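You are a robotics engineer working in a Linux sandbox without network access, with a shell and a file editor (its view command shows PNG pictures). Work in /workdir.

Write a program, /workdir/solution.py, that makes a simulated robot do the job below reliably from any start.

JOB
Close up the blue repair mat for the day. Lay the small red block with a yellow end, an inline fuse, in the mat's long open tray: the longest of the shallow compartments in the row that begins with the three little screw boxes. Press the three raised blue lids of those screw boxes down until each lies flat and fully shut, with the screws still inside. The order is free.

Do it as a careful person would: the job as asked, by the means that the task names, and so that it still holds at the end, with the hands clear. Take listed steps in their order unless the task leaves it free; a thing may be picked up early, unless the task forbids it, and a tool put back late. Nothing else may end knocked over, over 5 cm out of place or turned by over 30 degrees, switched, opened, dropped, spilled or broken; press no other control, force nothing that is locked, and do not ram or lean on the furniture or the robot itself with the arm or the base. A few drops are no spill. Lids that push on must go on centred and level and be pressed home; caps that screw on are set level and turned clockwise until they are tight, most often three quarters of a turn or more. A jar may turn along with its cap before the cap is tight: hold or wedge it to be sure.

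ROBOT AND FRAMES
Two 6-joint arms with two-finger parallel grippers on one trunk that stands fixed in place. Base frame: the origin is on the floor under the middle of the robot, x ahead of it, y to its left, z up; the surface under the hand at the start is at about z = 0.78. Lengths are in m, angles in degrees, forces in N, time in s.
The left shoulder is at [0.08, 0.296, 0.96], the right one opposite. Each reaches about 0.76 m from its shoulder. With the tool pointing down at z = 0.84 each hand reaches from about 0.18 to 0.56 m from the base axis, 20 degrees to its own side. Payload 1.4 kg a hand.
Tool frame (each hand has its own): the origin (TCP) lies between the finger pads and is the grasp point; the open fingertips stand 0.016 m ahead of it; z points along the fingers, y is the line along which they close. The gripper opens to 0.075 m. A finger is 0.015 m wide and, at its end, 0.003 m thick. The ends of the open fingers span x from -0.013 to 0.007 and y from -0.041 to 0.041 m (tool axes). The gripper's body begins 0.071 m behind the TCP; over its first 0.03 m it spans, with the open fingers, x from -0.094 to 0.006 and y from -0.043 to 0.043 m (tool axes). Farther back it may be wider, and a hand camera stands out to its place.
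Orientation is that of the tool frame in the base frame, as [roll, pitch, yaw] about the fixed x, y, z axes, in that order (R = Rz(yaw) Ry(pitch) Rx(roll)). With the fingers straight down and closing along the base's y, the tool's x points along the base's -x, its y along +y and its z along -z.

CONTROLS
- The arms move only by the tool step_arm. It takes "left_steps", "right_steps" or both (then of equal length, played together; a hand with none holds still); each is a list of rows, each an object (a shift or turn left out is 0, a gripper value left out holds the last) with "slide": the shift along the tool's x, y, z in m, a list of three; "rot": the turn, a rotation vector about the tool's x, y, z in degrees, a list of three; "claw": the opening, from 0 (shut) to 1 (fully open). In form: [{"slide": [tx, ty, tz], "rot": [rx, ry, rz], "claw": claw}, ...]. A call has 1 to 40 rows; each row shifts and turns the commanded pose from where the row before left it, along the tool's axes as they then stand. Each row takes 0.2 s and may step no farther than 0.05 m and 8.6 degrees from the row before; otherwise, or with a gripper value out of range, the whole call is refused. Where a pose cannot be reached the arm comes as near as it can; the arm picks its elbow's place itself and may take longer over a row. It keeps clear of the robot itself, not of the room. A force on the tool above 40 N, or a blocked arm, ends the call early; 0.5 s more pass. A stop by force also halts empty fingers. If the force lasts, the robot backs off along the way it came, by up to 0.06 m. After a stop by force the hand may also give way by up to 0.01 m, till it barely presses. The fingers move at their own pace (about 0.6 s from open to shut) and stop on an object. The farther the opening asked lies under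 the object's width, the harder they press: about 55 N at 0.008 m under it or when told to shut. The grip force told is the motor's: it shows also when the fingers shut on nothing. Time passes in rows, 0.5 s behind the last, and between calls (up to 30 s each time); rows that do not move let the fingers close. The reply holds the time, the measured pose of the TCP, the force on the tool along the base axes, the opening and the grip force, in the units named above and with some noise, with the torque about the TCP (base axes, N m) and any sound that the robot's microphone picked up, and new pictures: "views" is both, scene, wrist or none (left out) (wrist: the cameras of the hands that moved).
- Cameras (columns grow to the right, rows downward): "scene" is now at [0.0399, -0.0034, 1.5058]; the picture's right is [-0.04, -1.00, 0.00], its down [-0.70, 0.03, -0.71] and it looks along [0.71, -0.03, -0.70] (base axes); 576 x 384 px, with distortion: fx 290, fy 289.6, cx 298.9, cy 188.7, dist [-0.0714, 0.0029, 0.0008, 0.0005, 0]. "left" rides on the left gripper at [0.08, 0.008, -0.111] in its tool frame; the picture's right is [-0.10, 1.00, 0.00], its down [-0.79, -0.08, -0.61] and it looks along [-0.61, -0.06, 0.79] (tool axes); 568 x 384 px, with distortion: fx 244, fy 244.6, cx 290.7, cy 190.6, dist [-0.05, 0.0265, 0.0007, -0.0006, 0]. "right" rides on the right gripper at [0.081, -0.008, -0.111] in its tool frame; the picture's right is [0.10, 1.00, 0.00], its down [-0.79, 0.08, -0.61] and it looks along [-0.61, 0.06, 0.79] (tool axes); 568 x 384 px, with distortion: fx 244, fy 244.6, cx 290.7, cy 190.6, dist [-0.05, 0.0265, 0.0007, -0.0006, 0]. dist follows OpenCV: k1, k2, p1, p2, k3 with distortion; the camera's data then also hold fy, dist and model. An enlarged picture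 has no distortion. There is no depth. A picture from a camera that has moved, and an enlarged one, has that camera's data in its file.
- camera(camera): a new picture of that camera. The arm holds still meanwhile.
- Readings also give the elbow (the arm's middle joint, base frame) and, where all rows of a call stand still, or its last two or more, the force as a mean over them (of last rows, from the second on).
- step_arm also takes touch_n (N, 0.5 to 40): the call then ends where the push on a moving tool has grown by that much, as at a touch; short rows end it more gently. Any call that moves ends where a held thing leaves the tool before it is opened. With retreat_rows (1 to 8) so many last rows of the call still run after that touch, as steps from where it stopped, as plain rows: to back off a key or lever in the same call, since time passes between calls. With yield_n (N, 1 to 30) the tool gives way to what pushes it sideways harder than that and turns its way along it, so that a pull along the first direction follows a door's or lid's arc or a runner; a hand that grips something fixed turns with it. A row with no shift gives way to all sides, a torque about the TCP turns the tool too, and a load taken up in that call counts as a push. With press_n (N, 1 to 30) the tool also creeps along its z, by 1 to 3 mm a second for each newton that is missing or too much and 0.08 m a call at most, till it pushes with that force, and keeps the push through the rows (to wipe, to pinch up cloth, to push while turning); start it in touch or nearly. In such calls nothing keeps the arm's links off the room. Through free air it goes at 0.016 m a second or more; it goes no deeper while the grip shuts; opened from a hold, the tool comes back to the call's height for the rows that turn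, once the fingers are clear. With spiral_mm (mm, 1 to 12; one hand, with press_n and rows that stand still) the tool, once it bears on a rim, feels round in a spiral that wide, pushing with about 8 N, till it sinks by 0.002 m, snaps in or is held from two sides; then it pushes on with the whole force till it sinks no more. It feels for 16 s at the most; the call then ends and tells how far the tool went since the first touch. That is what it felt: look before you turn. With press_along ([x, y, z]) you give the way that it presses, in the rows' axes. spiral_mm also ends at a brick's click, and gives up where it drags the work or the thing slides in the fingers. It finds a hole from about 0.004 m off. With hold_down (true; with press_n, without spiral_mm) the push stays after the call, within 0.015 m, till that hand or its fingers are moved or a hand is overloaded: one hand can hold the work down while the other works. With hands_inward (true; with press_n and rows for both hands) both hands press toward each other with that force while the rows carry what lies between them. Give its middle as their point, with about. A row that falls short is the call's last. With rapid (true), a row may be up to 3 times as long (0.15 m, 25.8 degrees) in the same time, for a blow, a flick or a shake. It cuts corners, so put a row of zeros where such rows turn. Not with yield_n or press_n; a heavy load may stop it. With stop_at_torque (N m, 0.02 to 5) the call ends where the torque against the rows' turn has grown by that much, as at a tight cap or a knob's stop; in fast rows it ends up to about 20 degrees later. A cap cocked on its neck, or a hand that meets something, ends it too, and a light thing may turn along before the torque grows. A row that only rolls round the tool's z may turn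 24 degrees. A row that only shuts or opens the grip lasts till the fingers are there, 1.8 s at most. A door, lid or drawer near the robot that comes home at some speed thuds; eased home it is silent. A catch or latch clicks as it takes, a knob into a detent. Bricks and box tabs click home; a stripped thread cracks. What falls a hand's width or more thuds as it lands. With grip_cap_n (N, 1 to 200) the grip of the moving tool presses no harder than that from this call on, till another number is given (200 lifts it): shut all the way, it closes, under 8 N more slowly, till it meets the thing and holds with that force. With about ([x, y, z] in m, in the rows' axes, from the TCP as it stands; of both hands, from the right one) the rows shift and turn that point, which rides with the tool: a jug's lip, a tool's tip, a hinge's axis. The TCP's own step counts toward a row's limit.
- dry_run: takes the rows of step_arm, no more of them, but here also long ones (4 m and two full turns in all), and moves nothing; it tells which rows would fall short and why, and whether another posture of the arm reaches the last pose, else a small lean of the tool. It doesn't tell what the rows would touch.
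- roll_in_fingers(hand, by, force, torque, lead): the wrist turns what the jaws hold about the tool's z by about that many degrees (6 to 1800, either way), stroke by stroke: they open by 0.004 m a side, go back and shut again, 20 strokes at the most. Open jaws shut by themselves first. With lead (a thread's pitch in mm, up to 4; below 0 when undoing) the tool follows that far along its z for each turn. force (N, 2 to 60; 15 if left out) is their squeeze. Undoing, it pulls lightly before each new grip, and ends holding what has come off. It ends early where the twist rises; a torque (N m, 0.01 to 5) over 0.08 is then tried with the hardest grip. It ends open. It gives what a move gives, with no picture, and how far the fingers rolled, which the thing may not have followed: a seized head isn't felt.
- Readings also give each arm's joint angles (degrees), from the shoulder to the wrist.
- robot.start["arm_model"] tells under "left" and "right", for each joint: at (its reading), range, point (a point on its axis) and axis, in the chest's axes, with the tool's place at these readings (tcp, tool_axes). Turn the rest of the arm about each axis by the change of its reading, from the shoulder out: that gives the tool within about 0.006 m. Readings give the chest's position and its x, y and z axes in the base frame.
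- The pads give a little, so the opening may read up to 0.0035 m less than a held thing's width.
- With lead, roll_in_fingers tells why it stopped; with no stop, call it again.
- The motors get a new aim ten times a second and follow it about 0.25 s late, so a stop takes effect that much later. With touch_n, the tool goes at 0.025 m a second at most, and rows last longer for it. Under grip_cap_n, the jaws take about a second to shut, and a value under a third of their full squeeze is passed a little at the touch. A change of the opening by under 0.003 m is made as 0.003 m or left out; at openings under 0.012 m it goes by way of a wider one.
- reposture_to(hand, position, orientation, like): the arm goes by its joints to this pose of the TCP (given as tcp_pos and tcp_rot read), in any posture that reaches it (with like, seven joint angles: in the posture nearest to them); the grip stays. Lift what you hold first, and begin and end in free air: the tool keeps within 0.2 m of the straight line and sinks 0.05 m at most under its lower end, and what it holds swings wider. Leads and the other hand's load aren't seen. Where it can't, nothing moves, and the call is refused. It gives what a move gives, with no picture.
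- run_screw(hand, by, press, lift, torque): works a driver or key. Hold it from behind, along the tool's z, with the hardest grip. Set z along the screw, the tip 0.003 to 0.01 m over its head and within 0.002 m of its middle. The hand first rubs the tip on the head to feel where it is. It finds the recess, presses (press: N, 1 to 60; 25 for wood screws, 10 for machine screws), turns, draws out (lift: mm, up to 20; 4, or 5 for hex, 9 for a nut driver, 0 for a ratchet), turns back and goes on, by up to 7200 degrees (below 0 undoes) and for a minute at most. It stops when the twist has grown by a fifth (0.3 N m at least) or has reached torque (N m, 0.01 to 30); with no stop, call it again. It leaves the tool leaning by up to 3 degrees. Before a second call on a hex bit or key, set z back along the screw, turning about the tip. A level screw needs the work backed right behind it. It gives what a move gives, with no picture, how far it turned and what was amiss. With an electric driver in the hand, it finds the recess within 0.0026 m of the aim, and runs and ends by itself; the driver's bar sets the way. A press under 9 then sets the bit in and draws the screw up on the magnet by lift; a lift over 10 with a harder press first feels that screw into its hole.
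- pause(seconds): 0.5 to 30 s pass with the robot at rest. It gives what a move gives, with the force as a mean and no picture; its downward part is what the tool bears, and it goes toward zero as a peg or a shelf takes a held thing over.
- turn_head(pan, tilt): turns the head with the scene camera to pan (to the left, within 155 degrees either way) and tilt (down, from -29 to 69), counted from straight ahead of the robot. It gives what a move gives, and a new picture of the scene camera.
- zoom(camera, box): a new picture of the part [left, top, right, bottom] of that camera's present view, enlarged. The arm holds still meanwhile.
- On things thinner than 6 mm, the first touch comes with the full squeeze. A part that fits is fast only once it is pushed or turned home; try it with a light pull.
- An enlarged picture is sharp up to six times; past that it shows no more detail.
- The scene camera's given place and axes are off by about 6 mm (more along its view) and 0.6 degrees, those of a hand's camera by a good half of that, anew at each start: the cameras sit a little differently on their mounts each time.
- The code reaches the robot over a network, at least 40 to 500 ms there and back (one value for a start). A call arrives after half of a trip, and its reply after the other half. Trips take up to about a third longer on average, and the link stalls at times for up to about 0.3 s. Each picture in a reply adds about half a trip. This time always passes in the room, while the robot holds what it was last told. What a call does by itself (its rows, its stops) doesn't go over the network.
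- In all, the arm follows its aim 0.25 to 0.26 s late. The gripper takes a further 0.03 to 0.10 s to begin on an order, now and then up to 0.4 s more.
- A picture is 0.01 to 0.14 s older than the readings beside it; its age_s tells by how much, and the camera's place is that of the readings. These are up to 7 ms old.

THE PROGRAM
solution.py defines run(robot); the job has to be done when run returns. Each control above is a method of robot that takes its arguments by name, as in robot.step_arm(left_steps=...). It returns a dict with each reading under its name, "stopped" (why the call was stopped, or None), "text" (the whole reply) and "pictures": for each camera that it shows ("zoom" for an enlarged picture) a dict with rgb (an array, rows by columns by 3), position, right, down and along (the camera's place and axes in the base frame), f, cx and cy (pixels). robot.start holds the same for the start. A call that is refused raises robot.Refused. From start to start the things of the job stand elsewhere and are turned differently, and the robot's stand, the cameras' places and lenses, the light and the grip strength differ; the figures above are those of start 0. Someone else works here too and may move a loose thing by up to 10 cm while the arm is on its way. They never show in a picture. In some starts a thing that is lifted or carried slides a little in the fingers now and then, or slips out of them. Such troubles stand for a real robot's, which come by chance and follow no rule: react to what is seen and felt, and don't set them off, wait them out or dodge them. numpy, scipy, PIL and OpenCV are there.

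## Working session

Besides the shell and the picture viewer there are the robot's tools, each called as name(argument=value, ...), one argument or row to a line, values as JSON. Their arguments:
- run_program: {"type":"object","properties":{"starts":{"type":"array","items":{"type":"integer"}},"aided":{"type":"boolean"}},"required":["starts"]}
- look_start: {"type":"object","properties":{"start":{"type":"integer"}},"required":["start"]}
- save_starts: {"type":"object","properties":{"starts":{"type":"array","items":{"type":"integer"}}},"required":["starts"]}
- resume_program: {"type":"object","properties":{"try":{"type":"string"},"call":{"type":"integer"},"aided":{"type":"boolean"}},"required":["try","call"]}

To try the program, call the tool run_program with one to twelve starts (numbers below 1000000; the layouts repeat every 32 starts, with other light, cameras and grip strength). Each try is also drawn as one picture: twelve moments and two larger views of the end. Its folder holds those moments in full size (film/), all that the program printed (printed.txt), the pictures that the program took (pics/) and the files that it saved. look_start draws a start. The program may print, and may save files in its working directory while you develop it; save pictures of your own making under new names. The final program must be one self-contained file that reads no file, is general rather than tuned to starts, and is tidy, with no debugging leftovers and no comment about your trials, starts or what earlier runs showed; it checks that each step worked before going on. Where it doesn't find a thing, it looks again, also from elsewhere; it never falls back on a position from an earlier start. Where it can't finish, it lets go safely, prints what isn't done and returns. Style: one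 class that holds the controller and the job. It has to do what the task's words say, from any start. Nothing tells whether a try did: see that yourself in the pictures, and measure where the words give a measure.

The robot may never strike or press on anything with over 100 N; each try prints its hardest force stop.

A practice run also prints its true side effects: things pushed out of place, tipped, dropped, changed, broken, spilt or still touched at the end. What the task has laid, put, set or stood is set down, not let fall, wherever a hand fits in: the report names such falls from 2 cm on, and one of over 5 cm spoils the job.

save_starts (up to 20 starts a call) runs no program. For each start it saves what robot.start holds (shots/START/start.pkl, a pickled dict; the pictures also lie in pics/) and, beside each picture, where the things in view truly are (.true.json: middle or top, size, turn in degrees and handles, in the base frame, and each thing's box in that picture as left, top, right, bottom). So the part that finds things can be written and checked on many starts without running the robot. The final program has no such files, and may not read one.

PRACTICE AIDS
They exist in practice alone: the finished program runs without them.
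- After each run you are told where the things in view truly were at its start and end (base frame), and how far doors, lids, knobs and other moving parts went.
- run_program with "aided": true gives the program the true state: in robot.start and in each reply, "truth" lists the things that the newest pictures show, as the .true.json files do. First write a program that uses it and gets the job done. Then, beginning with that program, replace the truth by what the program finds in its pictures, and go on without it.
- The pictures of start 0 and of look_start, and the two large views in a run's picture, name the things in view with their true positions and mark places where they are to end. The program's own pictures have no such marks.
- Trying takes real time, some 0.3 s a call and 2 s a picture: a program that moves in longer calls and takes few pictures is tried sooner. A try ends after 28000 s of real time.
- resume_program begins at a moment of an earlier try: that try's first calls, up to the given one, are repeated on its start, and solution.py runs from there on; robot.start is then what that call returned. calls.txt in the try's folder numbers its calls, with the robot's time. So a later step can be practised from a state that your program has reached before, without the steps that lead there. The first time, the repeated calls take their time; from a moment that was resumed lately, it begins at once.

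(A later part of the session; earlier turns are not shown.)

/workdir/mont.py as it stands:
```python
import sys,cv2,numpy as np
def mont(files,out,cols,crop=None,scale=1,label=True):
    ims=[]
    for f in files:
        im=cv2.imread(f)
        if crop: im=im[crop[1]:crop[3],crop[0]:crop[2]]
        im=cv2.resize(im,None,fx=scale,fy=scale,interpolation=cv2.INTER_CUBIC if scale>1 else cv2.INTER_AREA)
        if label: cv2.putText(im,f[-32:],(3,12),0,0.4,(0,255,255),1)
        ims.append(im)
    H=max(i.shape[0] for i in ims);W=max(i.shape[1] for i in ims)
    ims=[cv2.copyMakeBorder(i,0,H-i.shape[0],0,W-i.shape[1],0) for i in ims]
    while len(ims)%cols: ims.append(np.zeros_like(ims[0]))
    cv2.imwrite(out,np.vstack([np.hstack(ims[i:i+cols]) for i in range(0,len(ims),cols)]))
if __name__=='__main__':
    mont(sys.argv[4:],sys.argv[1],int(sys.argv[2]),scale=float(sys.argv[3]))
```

run_program(
  starts=[1,2,6],
  aided=true,
)

```text
start 1: the program ran to its end; ended at 93 s after 67 calls; force stops 0; side effects: none; picture: runs/004_start1/film.png
truly, at the start (base frame, m): inline fuse middle [0.536, -0.221, 0.786], turned 102.0 degrees; long mat tray top [0.447, -0.139, 0.783], turned -90.0 degrees; first screw box lid middle [0.474, 0.129, 0.815], turned to 70.0 degrees (shut 0.0, open 150.0); second screw box lid middle [0.474, 0.089, 0.815], turned to 70.0 degrees (shut 0.0, open 150.0); third screw box lid middle [0.474, 0.047, 0.815], turned to 70.0 degrees (shut 0.0, open 150.0); propeller tray middle [0.527, -0.45, 0.789], turned -90.0 degrees; silicone repair mat middle [0.335, -0.05, 0.784], turned -90.0 degrees; clockwise spare propeller middle [0.521, 0.369, 0.784], turned -40.0 degrees; propeller nut middle [0.651, 0.188,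 0.818], turned -90.0 degrees; anticlockwise propeller middle [0.648, 0.2, 0.812], turned -90.0 degrees; front right motor middle [0.651, 0.188, 0.799], turned to -0.0 degrees (shut 0.0, open 360.0); propeller nut middle [0.654, 0.009, 0.818], turned -90.0 degrees; clockwise propeller middle [0.661, 0.018, 0.812], turned -90.0 degrees
truly, at the end (base frame, m): inline fuse middle [0.536, -0.221, 0.786], turned 102.0 degrees; long mat tray top [0.447, -0.139, 0.783], turned -90.0 degrees; first screw box lid middle [0.474, 0.129, 0.815], turned to 69.9 degrees (shut 0.0, open 150.0); second screw box lid middle [0.474, 0.089, 0.815], turned to 69.9 degrees (shut 0.0, open 150.0); third screw box lid middle [0.474, 0.047, 0.815], turned to 69.9 degrees (shut 0.0, open 150.0); silicone repair mat middle [0.335, -0.05, 0.784], turned -90.0 degrees; clockwise spare propeller middle [0.521, 0.369, 0.784], turned -40.0 degrees; clockwise propeller middle [0.661, 0.018, 0.812], turned -90.0 degrees; front left motor middle [0.654, 0.009, 0.799], turned to -0.0 degrees (shut 0.0, open 360.0); propeller nut middle [0.651, 0.188, 0.818], turned -90.0 degrees; anticlockwise propeller middle [0.648, 0.2, 0.812], turned -90.0 degrees; front right motor middle [0.651, 0.188, 0.799], turned to -0.0 degrees (shut 0.0, open 360.0); nut tray middle [0.617, 0.5, 0.789], turned -90.0 degrees; propeller tray middle [0.527, -0.45, 0.789], turned -90.0 degrees
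truly, parts that move: first screw box lid turns from 0 (shut) to 150 (open) degrees: 70 at the start, 69.9 to 70 on the way, 69.9 at the end; second screw box lid turns from 0 (shut) to 150 (open) degrees: 70 at the start, 69.9 to 70 on the way, 69.9 at the end; third screw box lid turns from 0 (shut) to 150 (open) degrees: 70 at the start, 69.9 to 70 on the way, 69.9 at the end; front right motor turns from 0 (shut) to 360 (open) degrees: -0 at the start, -0 to -0 on the way, -0 at the end; front left motor turns from 0 (shut) to 360 (open) degrees: -0 at the start, -0 to -0 on the way, -0 at the end; battery connector turns from 0 (shut) to 82 (open) degrees: 67.1 at the start, 67.1 to 67.1 on the way, 67.1 at the end; rear left motor turns from 0 (shut) to 360 (open) degrees: -0 at the start, -0 to -0 on the way, -0 at the end
97  0.95 ] err [ 0.3  1.3 -1.9] [ 0.   0.3 -0.1] F [-0.4, 1.1, -0.2] None
right [ 0.32 -0.3   0.95] err [ 0.3  0.8 -1.8] [ 0.   0.3 -0.1] F [3.9, 1.3, 0.7] None
touch
right [ 0.315 -0.1    0.839] err [-2.4 -2.   1.1] [0.2 0.5 0.2] F [-4.4, -2.2, 0.0] None
right [ 0.315 -0.1    0.819] err [2.9 1.9 3.8] [ 0.7 -0.2  0.2] F [0.7, -0.5, 2.9] None
right [ 0.315 -0.1    0.814] err [2.1 1.6 3.2] [0.6 0.  0.2] F [0.0, 0.1, 1.3] None
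right [ 0.315 -0.1    0.809] err [2.2 1.2 2.8] [ 0.7 -0.1  0.1] F [-0.3, -0.4, 1.1] None
right [ 0.315 -0.1    0.804] err [2.1 1.6 3. ] [0.6 0.  0.1] F [0.7, -0.2, 2.1] None
right [ 0.315 -0.1    0.799] err [2.8 2.2 3.8] [ 0.6 -0.1  0.1] F [0.5, 0.8, 2.2] None
right [ 0.315 -0.1    0.794] err [2.7 1.9 5.7] [ 0.7 -0.2  0.1] F [0.1, 0.0, 5.5] None
right [ 0.315 -0.1    0.789] err [ 2.6  2.2 10.6] [ 0.7 -0.2  0.1] F [0.1, -0.3, 5.9] None
right [ 0.315 -0.1    0.784] err [ 2.6  2.1 15.3] [ 0.7 -0.2  0.1] F [-0.1, -0.5, 9.7] None
right [ 0.315 -0.1    0.779] err [ 2.6  2.1 19.8] [ 0.7 -0.2  0.1] F [-0.9, -0.4, 12.0] None
right [ 0.315 -0.1    0.839] err [-2.  -1.4 -5.1] [-0.1  1.1  0.1] F [0.6, -0.6, -2.6] None
right [ 0.315 -0.1    0.779] err [ 2.   1.5 21.3] [0.4 0.  0.2] F [0.1, 0.1, 0.4] stopped in row 2 (right hand): the force on the tool changed by as much as was asked; the commanded pose now lies on the row's line, as far along as the tool got
time: 90.7
left_tcp_pos: [0.3216, 0.2978, 0.9502]
left_tcp_rot: [180.0, 0.0, 179.7]
left_force: [0.7, 0.2, 0.3]
left_torque: [-0.03, 0.01, -0.02]
left_finger_gap: 0.0381
left_finger_force: 0.1
left_joint angles: [0.5, 7.7, 0.0, 103.1, 69.2, 90.0, 0.1]
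left_elbow: [0.1151, 0.3, 1.222]
right_tcp_pos: [0.317, -0.0985, 0.8003]
right_tcp_rot: [179.6, 0.0, -179.8]
right_force: [0.1, 0.1, 0.4]
right_torque: [0.02, 0.03, 0.03]
right_finger_gap: 0.0
right_finger_force: 32.7
right_joint angles: [33.7, 31.0, 0.0, 108.1, 40.7, 89.7, 33.5]
right_elbow: [0.1899, -0.2139, 1.1861]
right joints allow a turn about the tool's z of: [80.0, -160.0]
chest position: [-0.0001, 0.0001, 0.9601]
chest axes: [[1.0, 0.0, 0.0], [0.0, 1.0, 0.0], [0.0, 0.0, 1.0]]
head pan, tilt: [-6.0, 55.9]
stopped in row 2 (right hand): the force on the tool changed by as much as was asked; the commanded pose now lies on the row's line, as far along as the tool got
right [ 0.315 -0.1    0.779] err [ 2.1  1.4 21.2] [0.4 0.  0.1] F [1.5, 1.3, 0.0] None
right [ 0.315 -0.1    0.839] err [-1.9 -1.8 14.7] [-0.   0.6  0.2] F [0.6, -1.8, -3.6] None

start 2: the program ran to its end; ended at 105 s after 67 calls; force stops 0; side effects: none; picture: runs/004_start2/film.png
truly, at the start (base frame, m): inline fuse middle [0.597, -0.073, 0.786], turned -39.0 degrees; long mat tray top [0.497, -0.189, 0.783], turned -90.0 degrees; first screw box lid middle [0.524, 0.078, 0.815], turned to 70.0 degrees (shut 0.0, open 150.0); second screw box lid middle [0.524, 0.038, 0.815], turned to 70.0 degrees (shut 0.0, open 150.0); third screw box lid middle [0.524, -0.003, 0.815], turned to 70.0 degrees (shut 0.0, open 150.0); silicone repair mat middle [0.385, -0.1, 0.784], turned -90.0 degrees; clockwise spare propeller middle [0.572, 0.319, 0.784], turned -40.0 degrees; propeller nut middle [0.701, 0.138, 0.818], turned -90.0 degrees; anticlockwise propeller middle [0.698, 0.15, 0.812], turned -90.0 degrees; front right motor middle [0.701, 0.138, 0.799], turned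 to -0.0 degrees (shut 0.0, open 360.0); propeller nut middle [0.704, -0.041, 0.818], turned -90.0 degrees; clockwise propeller middle [0.711, -0.032, 0.812], turned -90.0 degrees; front left motor middle [0.704, -0.041, 0.799], turned to -0.0 degrees (shut 0.0, open 360.0); propeller tray middle [0.577, -0.5, 0.789], turned -90.0 degrees; standoff middle [0.667, 0.449, 0.784], turned -90.0 degrees; nut tray middle [0.667, 0.45, 0.789], turned -90.0 degrees
truly, at the end (base frame, m): inline fuse middle [0.597, -0.073, 0.786], turned -39.0 degrees; long mat tray top [0.497, -0.189, 0.783], turned -90.0 degrees; first screw box lid middle [0.524, 0.078, 0.815], turned to 69.9 degrees (shut 0.0, open 150.0); second screw box lid middle [0.524, 0.038, 0.815], turned to 69.9 degrees (shut 0.0, open 150.0); third screw box lid middle [0.524, -0.003, 0.815], turned to 69.9 degrees (shut 0.0, open 150.0); silicone repair mat middle [0.385, -0.1, 0.784], turned -90.0 degrees; clockwise spare propeller middle [0.572, 0.319, 0.784], turned -40.0 degrees; clockwise propeller middle [0.711, -0.032, 0.812], turned -90.0 degrees; front left motor middle [0.704, -0.041, 0.799], turned to -0.0 degrees (shut 0.0, open 360.0); propeller tray middle [0.577, -0.5, 0.789], turned -90.0 degrees; nut tray middle [0.667, 0.45, 0.789], turned -90.0 degrees
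truly, parts that move: first screw box lid turns from 0 (shut) to 150 (open) degrees: 70 at the start, 69.9 to 70 on the way, 69.9 at the end; second screw box lid turns from 0 (shut) to 150 (open) degrees: 70 at the start, 69.9 to 70 on the way, 69.9 at the end; third screw box lid turns from 0 (shut) to 150 (open) degrees: 70 at the start, 69.9 to 70 on the way, 69.9 at the end; front right motor turns from 0 (shut) to 360 (open) degrees: -0 at the start, -0 to -0 on the way, -0 at the end; front left motor turns from 0 (shut) to 360 (open) degrees: -0 at the start, -0 to -0 on the way, -0 at the end; battery connector turns from 0 (shut) to 82 (open) degrees: 67.1 at the start, 67.1 to 67.1 on the way, 67.1 at the end; rear left motor turns from 0 (shut) to 360 (open) degrees: -0 at the start, -0 to -0 on the way, -0 at the end
.1 0.1] F [4.5, 2.5, 0.8] None
right [ 0.32 -0.3   0.95] err [-5.5 -4.3 -1.7] [ 0.3  0.1 -0. ] F [0.3, 1.4, -0.6] None
touch
right [ 0.365 -0.15   0.839] err [-8.4 -6.1  2. ] [ 0.3 -0.1  0.1] F [-5.0, -3.3, 0.0] None
right [ 0.365 -0.15   0.819] err [-3.8 -4.   6. ] [ 0.6 -0.8  0.2] F [1.7, 0.5, 2.4] None
right [ 0.365 -0.15   0.814] err [-5.3 -5.   5.1] [ 0.5 -0.6  0.2] F [0.4, -0.9, 1.1] None
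right [ 0.365 -0.15   0.809] err [-4.9 -4.7  5. ] [ 0.5 -0.6  0.1] F [-0.2, -0.1, 1.6] None
right [ 0.365 -0.15   0.804] err [-3.9 -4.5  4.9] [ 0.5 -0.6  0.1] F [-0.5, -0.3, 2.3] None
right [ 0.365 -0.15   0.799] err [-3.9 -4.6  4.4] [ 0.5 -0.7  0.1] F [-2.2, -1.3, 2.1] None
right [ 0.365 -0.15   0.794] err [-3.2 -4.   4.5] [ 0.5 -0.7  0.1] F [-0.8, 0.1, 3.8] None
right [ 0.365 -0.15   0.789] err [-3.1 -4.1  9.2] [ 0.5 -0.7  0.1] F [-0.2, -0.4, 5.0] None
right [ 0.365 -0.15   0.784] err [-3.  -3.8 14.2] [ 0.5 -0.7  0.1] F [-0.3, -0.6, 8.0] None
right [ 0.365 -0.15   0.779] err [-2.9 -4.1 18.8] [ 0.5 -0.7  0.1] F [-2.3, -0.4, 10.8] None
right [ 0.365 -0.15   0.839] err [-9.7 -7.1 -5.4] [-0.   0.6  0.1] F [2.8, 0.9, -2.2] None
right [ 0.365 -0.15   0.779] err [-2.4 -4.1 20. ] [ 0.6 -0.6  0. ] F [-0.7, 0.5, 0.5] stopped in row 2 (right hand): the force on the tool changed by as much as was asked; the commanded pose now lies on the row's line, as far along as the tool got
time: 102.1
left_tcp_pos: [0.2824, 0.3621, 0.9573]
left_tcp_rot: [-179.7, 0.5, -179.8]
left_force: [0.2, 0.2, 0.8]
left_torque: [-0.01, 0.02, 0.01]
left_finger_gap: 0.038
left_finger_force: 0.1
left_joint angles: [-13.4, 0.2, 0.0, 109.5, 69.8, 89.6, -13.2]
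left_elbow: [0.0799, 0.3051, 1.2239]
right_tcp_pos: [0.3626, -0.1541, 0.799]
right_tcp_rot: [179.4, 0.6, -180.0]
right_force: [-0.7, 0.5, 0.5]
right_torque: [0.01, 0.0, 0.0]
right_finger_gap: 0.0
right_finger_force: 41.5
right_joint angles: [22.6, 33.0, 0.0, 104.9, 41.3, 89.7, 22.7]
right_elbow: [0.211, -0.237, 1.1811]
right joints allow a turn about the tool's z of: [90.0, -150.0]
chest position: [0.0001, 0.0002, 0.96]
chest axes: [[1.0, 0.0, 0.0], [0.0, 1.0, 0.0], [0.0, 0.0, 1.0]]
head pan, tilt: [-6.0, 56.0]
stopped in row 2 (right hand): the force on the tool changed by as much as was asked; the commanded pose now lies on the row's line, as far along as the tool got
right [ 0.365 -0.15   0.779] err [-2.3 -4.1 20. ] [ 0.6 -0.7  0. ] F [-0.4, 0.4, 1.3] None
right [ 0.365 -0.15   0.839] err [-5.7 -5.2 13.6] [ 0.4 -0.1  0.1] F [0.1, -0.5, -1.0] None

start 6: the program ran to its end; ended at 84 s after 67 calls; force stops 0; side effects: none; picture: runs/004_start6/film.png
truly, at the start (base frame, m): inline fuse middle [0.606, -0.132, 0.786], turned -30.0 degrees; long mat tray top [0.447, -0.089, 0.783], turned -90.0 degrees; first screw box lid middle [0.474, 0.178, 0.815], turned to 70.0 degrees (shut 0.0, open 150.0); second screw box lid middle [0.474, 0.138, 0.815], turned to 70.0 degrees (shut 0.0, open 150.0); third screw box lid middle [0.474, 0.097, 0.815], turned to 70.0 degrees (shut 0.0, open 150.0); propeller tray middle [0.527, -0.4, 0.789], turned -90.0 degrees; silicone repair mat middle [0.335, 0.0, 0.784], turned -90.0 degrees; clockwise spare propeller middle [0.522, 0.419, 0.784], turned -40.0 degrees; propeller nut middle [0.651, 0.238, 0.818], turned -90.0 degrees; anticlockwise propeller middle [0.648, 0.25, 0.812], turned -90.0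 degrees; front right motor middle [0.651, 0.238, 0.799], turned to -0.0 degrees (shut 0.0, open 360.0); throttle stick middle [0.591, -0.718, 0.84], turned to -0.0 degrees (shut 0.0, open 48.0); propeller nut middle [0.654, 0.059, 0.818], turned -90.0 degrees; clockwise propeller middle [0.661, 0.068, 0.812], turned -90.0 degrees
truly, at the end (base frame, m): inline fuse middle [0.606, -0.132, 0.786], turned -30.0 degrees; long mat tray top [0.447, -0.089, 0.783], turned -90.0 degrees; first screw box lid middle [0.474, 0.178, 0.815], turned to 69.9 degrees (shut 0.0, open 150.0); second screw box lid middle [0.474, 0.138, 0.815], turned to 69.9 degrees (shut 0.0, open 150.0); third screw box lid middle [0.474, 0.097, 0.815], turned to 69.9 degrees (shut 0.0, open 150.0); silicone repair mat middle [0.335, 0.0, 0.784], turned -90.0 degrees; clockwise propeller middle [0.661, 0.068, 0.812], turned -90.0 degrees; front left motor middle [0.654, 0.059, 0.799], turned to -0.0 degrees (shut 0.0, open 360.0); propeller nut middle [0.651, 0.238, 0.818], turned -90.0 degrees; anticlockwise propeller middle [0.648, 0.25, 0.812], turned -90.0 degrees; front right motor middle [0.651, 0.238, 0.799], turned to -0.0 degrees (shut 0.0, open 360.0); propeller tray middle [0.527, -0.4, 0.789], turned -90.0 degrees; nut tray middle [0.617, 0.55, 0.789], turned -90.0 degrees; battery connector middle [0.73, 0.186, 0.832], turned to 67.1 degrees (shut 0.0, open 82.0)
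truly, parts that move: first screw box lid turns from 0 (shut) to 150 (open) degrees: 70 at the start, 69.9 to 70 on the way, 69.9 at the end; second screw box lid turns from 0 (shut) to 150 (open) degrees: 70 at the start, 69.9 to 70 on the way, 69.9 at the end; third screw box lid turns from 0 (shut) to 150 (open) degrees: 70 at the start, 69.9 to 70 on the way, 69.9 at the end; front right motor turns from 0 (shut) to 360 (open) degrees: -0 at the start, -0 to -0 on the way, -0 at the end; throttle stick turns from 0 (shut) to 48 (open) degrees: -0 at the start, -0 to -0 on the way, -0 at the end; front left motor turns from 0 (shut) to 360 (open) degrees: -0 at the start, -0 to -0 on the way, -0 at the end; battery connector turns from 0 (shut) to 82 (open) degrees: 67.1 at the start, 67.1 to 67.1 on the way, 67.1 at the end; rear left motor turns from 0 (shut) to 360 (open) degrees: -0 at the start, -0 to -0 on the way, -0 at the end
err [ 0.3  0.7 -2.7] [-0.2  0.6 -0.2] F [0.4, 1.3, -1.0] None
right [ 0.32 -0.3   0.95] err [ 0.3  0.6 -2.5] [-0.2  0.6 -0.2] F [3.0, 0.6, 0.6] None
touch
right [ 0.315 -0.05   0.839] err [-2.8 -2.1  1.6] [0.3 0.3 0.1] F [-4.7, -4.7, 0.4] None
right [ 0.315 -0.05   0.819] err [1.4 1.7 5.1] [ 0.9 -0.3  0.1] F [0.4, -0.3, 2.4] None
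right [ 0.315 -0.05   0.814] err [1.3 1.1 4.4] [ 0.7 -0.2  0. ] F [0.0, 0.4, 1.7] None
right [ 0.315 -0.05   0.809] err [1.4 1.6 4.5] [ 0.8 -0.2  0. ] F [0.2, 0.0, 1.9] None
right [ 0.315 -0.05   0.804] err [1.5 1.7 4.2] [ 0.8 -0.2  0. ] F [0.3, 0.0, 2.3] None
right [ 0.315 -0.05   0.799] err [0.9 1.1 3.9] [ 0.7 -0.2  0. ] F [0.9, -0.4, 1.3] None
right [ 0.315 -0.05   0.794] err [1.9 1.3 5.4] [ 0.8 -0.2  0. ] F [-0.6, -0.5, 3.1] None
right [ 0.315 -0.05   0.789] err [ 1.7  1.7 10.3] [ 0.8 -0.3  0. ] F [1.1, 0.5, 5.1] None
right [ 0.315 -0.05   0.784] err [ 1.3  1.8 14.6] [ 0.8 -0.2  0. ] F [-2.3, -1.8, 7.7] None
right [ 0.315 -0.05   0.779] err [ 1.6  1.6 19.4] [ 0.8 -0.2  0. ] F [-1.3, -2.3, 10.7] None
right [ 0.315 -0.05   0.839] err [-2.9 -1.8 -6.1] [-0.2  0.9  0. ] F [-0.6, -0.9, -1.9] None
right [ 0.315 -0.05   0.779] err [ 2.6  2.6 20.9] [ 0.9 -0.2 -0.1] F [0.2, 0.5, 0.0] stopped in row 2 (right hand): the force on the tool changed by as much as was asked; the commanded pose now lies on the row's line, as far along as the tool got
time: 82.5
left_tcp_pos: [0.3204, 0.3001, 0.9482]
left_tcp_rot: [-179.9, 0.0, 179.7]
left_force: [0.5, 0.2, 0.0]
left_torque: [-0.03, -0.01, 0.01]
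left_finger_gap: 0.0379
left_finger_force: 0.0
left_joint angles: [0.0, 7.5, 0.0, 103.7, 68.8, 89.9, -0.3]
left_elbow: [0.1151, 0.3, 1.222]
right_tcp_pos: [0.3176, -0.0474, 0.7999]
right_tcp_rot: [179.1, 0.2, 179.9]
right_force: [0.2, 0.5, 0.0]
right_torque: [-0.01, 0.0, -0.04]
right_finger_gap: 0.0
right_finger_force: 41.2
right_joint angles: [39.7, 36.1, 0.0, 99.4, 43.7, 89.5, 39.8]
right_elbow: [0.1951, -0.1879, 1.1729]
right joints allow a turn about the tool's z of: [80.0, -160.0]
chest position: [0.0, 0.0001, 0.9602]
chest axes: [[1.0, 0.0, 0.0], [0.0, 1.0, 0.0], [0.0, 0.0, 1.0]]
head pan, tilt: [-6.0, 55.9]
stopped in row 2 (right hand): the force on the tool changed by as much as was asked; the commanded pose now lies on the row's line, as far along as the tool got
right [ 0.315 -0.05   0.779] err [ 2.6  2.6 20.9] [ 0.9 -0.2 -0.1] F [-0.4, -0.3, 0.4] None
right [ 0.315 -0.05   0.839] err [ 0.2  0.4 14.3] [ 0.4  0.4 -0. ] F [-0.1, 1.5, -2.6] None
```

```bash
cd /workdir; ls runs/004_start2; head -56 runs/004_start2/printed.txt | cut -c1-330; python3 mont.py v/a.png 4 0.8 $(ls runs/004_start2/pics/*_{left,right}.png | sort | sed -n 3,22p)
```

```text
calls.txt
film
film.png
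log.pkl
pics
printed.txt
solution.py
left [0.3  0.38 0.98] err [ 0.3  2.  -3.4] [0.5 0.8 0.1] F [0.2, 0.2, -1.7] None
right [ 0.28 -0.46  0.98] err [-1.1  0.2 -0.9] [-0.6 -0.2 -0.3] F [-3.8, 3.9, -2.5] None
{'stopped': None, 'text': 'right hand would fall short: row 1 (row 1: joint 4 at its end (1 is at the shoulder); short by 0.265 m and 0.0 degrees; no clear posture reaches the last pose from here)', 'right hand would fall short': 'row 1 (row 1: joint 4 at its end (1 is at the shoulder); short by 0.265 m and 0.0 degrees; no clear
left [0.485 0.04  0.929] err [-37.4  67.1  12. ] [-0.6 -1.  -0.2] F [-7.9, 3.8, -3.2] None
left [0.515 0.04  0.899] err [-36.5  66.3   5. ] [-0.1  0.4  0.1] F [10.1, -4.8, 2.2] None
left [0.545 0.078 0.889] err [-38.8  64.2   3.5] [ 0.   0.7 -0.1] F [4.7, -2.4, 0.5] None
left [0.545 0.    0.889] err [-36.8  66.5  10.6] [-0.4 -0.2 -0.4] F [-6.9, 4.1, -1.5] None
left [0.475 0.    0.879] err [-34.3  65.9   5.7] [ 0.3 -0.3 -0.1] F [4.7, -3.5, -0.5] None
left [0.435 0.    0.849] err [-37.1  66.7   6.4] [ 0.2  0.5 -0.2] F [6.5, -2.7, -0.4] None
left [ 0.495 -0.1    0.899] err [-34.8  66.2  14.4] [-0.3 -0.9  0.6] F [2.6, -1.7, 0.4] None
left [ 0.495 -0.15   0.899] err [-36.2  66.9  11.4] [-0.5 -0.7  0.7] F [-3.0, 3.1, -1.4] None
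left [0.32 0.3  0.95] err [-36.9  61.9   6.8] [-0.3 -0.5  0.2] F [2.6, 0.4, 0.5] None
right [ 0.495 -0.19   0.919] err [ 1.6 -4.3  1.3] [ 0.8 -1.9 -0.1] F [-13.4, -3.4, -3.5] None
right [ 0.495 -0.19   0.859] err [-5.4 -7.5 -4.3] [-0.1  0.5  0.2] F [1.6, -0.1, 0.7] None
right [ 0.495 -0.19   0.899] err [-6.6 -5.2 -4.3] [-0.1  0.4  0.1] F [-6.1, 0.2, -3.4] None
right [ 0.495 -0.19   0.859] err [-6.1 -5.1  2.7] [-0.3 -0.5 -0.3] F [-5.9, 0.0, -1.3] None
right [ 0.495 -0.19   0.849] err [-4.5 -6.7  3.6] [ 0.4 -0.8  0.3] F [-1.0, -1.1, 0.5] None
right [ 0.495 -0.19   0.829] err [-3.7 -6.4  6.3] [ 0.5 -1.   0.3] F [1.8, 0.2, 2.4] None
right [ 0.495 -0.19   0.899] err [-5.7 -5.   1.9] [ 0.  -0.4  0.6] F [-10.5, -1.5, -2.3] None
right [ 0.495 -0.19   0.859] err [-7.  -5.5 -5.6] [-0.1  0.7  0.8] F [6.7, 0.6, -0.7] None
right [ 0.575 -0.15   0.899] err [-6.3 -9.1  3.1] [-0.1 -0.3 -0.7] F [-0.8, 0.4, 0.2] None
right [ 0.32 -0.3   0.95] err [-2.4 -5.1 -0.9] [ 0.3 -0.3  0.1] F [4.7, 1.0, 1.5] None
right [ 0.32 -0.3   0.95] err [-2.6 -5.2 -1. ] [ 0.3 -0.3  0.1] F [3.3, 1.2, 1.0] None
right [ 0.32 -0.3   0.95] err [-2.6 -5.2 -1. ] [ 0.3 -0.3  0.1] F [3.9, 0.8, 1.5] None
right [ 0.32  -0.3    0.947] err [-4.2 -5.  -0.3] [0.3 0.  0.1] F [2.3, 0.4, 0.9] None
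right [ 0.32  -0.3    0.944] err [-4.2 -5.1 -0.1] [ 0.3 -0.1  0.1] F [5.7, 0.5, 1.6] None
right [ 0.32  -0.3    0.941] err [-4.2 -5.2  0.7] [ 0.3 -0.1  0.1] F [2.2, 0.7, 1.4] None
right [ 0.32  -0.3    0.938] err [-5.5 -5.1 -0.3] [0.3 0.  0.1] F [1.8, 0.8, 0.8] None
right [ 0.32  -0.3    0.935] err [-4.9 -4.9 -0.5] [ 0.3 -0.3  0.1] F [2.3, 0.2, 2.4] None
right [ 0.32  -0.3    0.938] err [-6.5 -5.  -2.9] [0.3 0.1 0.1] F [-0.6, 0.8, -1.4] None
right [ 0.32  -0.3    0.941] err [-6.  -5.2 -3.5] [0.3 0.1 0.1] F [-2.2, 1.1, -1.7] None
right [ 0.32  -0.3    0.944] err [-6.6 -4.8 -4.2] [0.3 0.3 0.1] F [0.2, 1.0, -1.9] None
right [ 0.32  -0.3    0.947] err [-6.1 -4.8 -4.6] [0.3 0.3 0.1] F [-1.2, 0.0, -1.7] None
right [ 0.32 -0.3   0.95] err [-6.3 -5.2 -5. ] [0.3 0.4 0.1] F [-0.5, -0.1, -1.5] None
right [ 0.323 -0.3    0.95 ] err [-6.2 -5.2 -3. ] [ 0.3 -0.2  0. ] F [-2.4, 0.2, -1.4] None
right [ 0.326 -0.3    0.95 ] err [-6.8 -4.9 -0.7] [ 0.3 -0.7  0.1] F [-4.2, 0.2, -2.7] None
right [ 0.329 -0.3    0.95 ] err [-5.7 -5.6 -0.9] [ 0.3 -0.7  0.1] F [-3.9, 0.8, -1.9] None
right [ 0.332 -0.3    0.95 ] err [-6.3 -5.3 -0.1] [ 0.3 -0.6  0.1] F [-6.2, 0.7, -2.6] None
right [ 0.335 -0.3    0.95 ] err [-5.8 -5.2 -0.3] [ 0.3 -0.7  0.1] F [-3.8, -0.2, -0.6] None
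right [ 0.332 -0.3    0.95 ] err [-2.7 -5.3 -0.2] [ 0.3 -0.8  0.1] F [1.8, 0.5, 0.1] None
right [ 0.329 -0.3    0.95 ] err [-2.4 -5.2 -1.7] [ 0.3 -0.3  0.1] F [4.6, 0.2, 1.1] None
right [ 0.326 -0.3    0.95 ] err [-2.3 -5.4 -1.7] [ 0.3 -0.3  0.1] F [6.6, -0.6, 2.1] None
right [ 0.323 -0.3    0.95 ] err [-3.5 -5.2 -1.6] [ 0.3 -0.1  0.1] F [3.7, 0.2, 0.8] None
right [ 0.32 -0.3   0.95] err [-4.3 -5.3 -1.5] [0.3 0.  0.1] F [4.6, -1.2, 0.5] None
right [ 0.32  -0.297  0.95 ] err [-4.4 -6.7 -1.7] [0.3 0.1 0.2] F [3.9, -0.9, 1.4] None
right [ 0.32  -0.294  0.95 ] err [-5.2 -6.8 -1.7] [0.3 0.1 0.3] F [3.3, 0.0, 0.0] None
right [ 0.32  -0.291  0.95 ] err [-5.2 -7.  -1.8] [0.3 0.1 0.3] F [1.2, -0.1, -0.1] None
right [ 0.32  -0.288  0.95 ] err [-5.5 -7.1 -1.9] [0.3 0.1 0.3] F [1.9, -1.7, 0.4] None
right [ 0.32  -0.291  0.95 ] err [-5.5 -5.7 -1.8] [0.3 0.1 0.1] F [1.2, 0.7, 0.7] None
right [ 0.32  -0.294  0.95 ] err [-5.3 -4.7 -1.6] [0.3 0.1 0.1] F [4.8, 1.7, 0.8] None
right [ 0.32  -0.297  0.95 ] err [-5.2 -4.3 -1.8] [0.3 0.1 0.1] F [4.5, 2.5, 0.8] None
right [ 0.32 -0.3   0.95] err [-5.5 -4.3 -1.7] [ 0.3  0.1 -0. ] F [0.3, 1.4, -0.6] None
touch
right [ 0.365 -0.15   0.839] err [-8.4 -6.1  2. ] [ 0.3 -0.1  0.1] F [-5.0, -3.3, 0.0] None
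right [ 0.365 -0.15   0.819] err [-3.8 -4.   6. ] [ 0.6 -0.8  0.2] F [1.7, 0.5, 2.4] None
right [ 0.365 -0.15   0.814] err [-5.3 -5.   5.1] [ 0.5 -0.6  0.2] F [0.4, -0.9, 1.1] None
```

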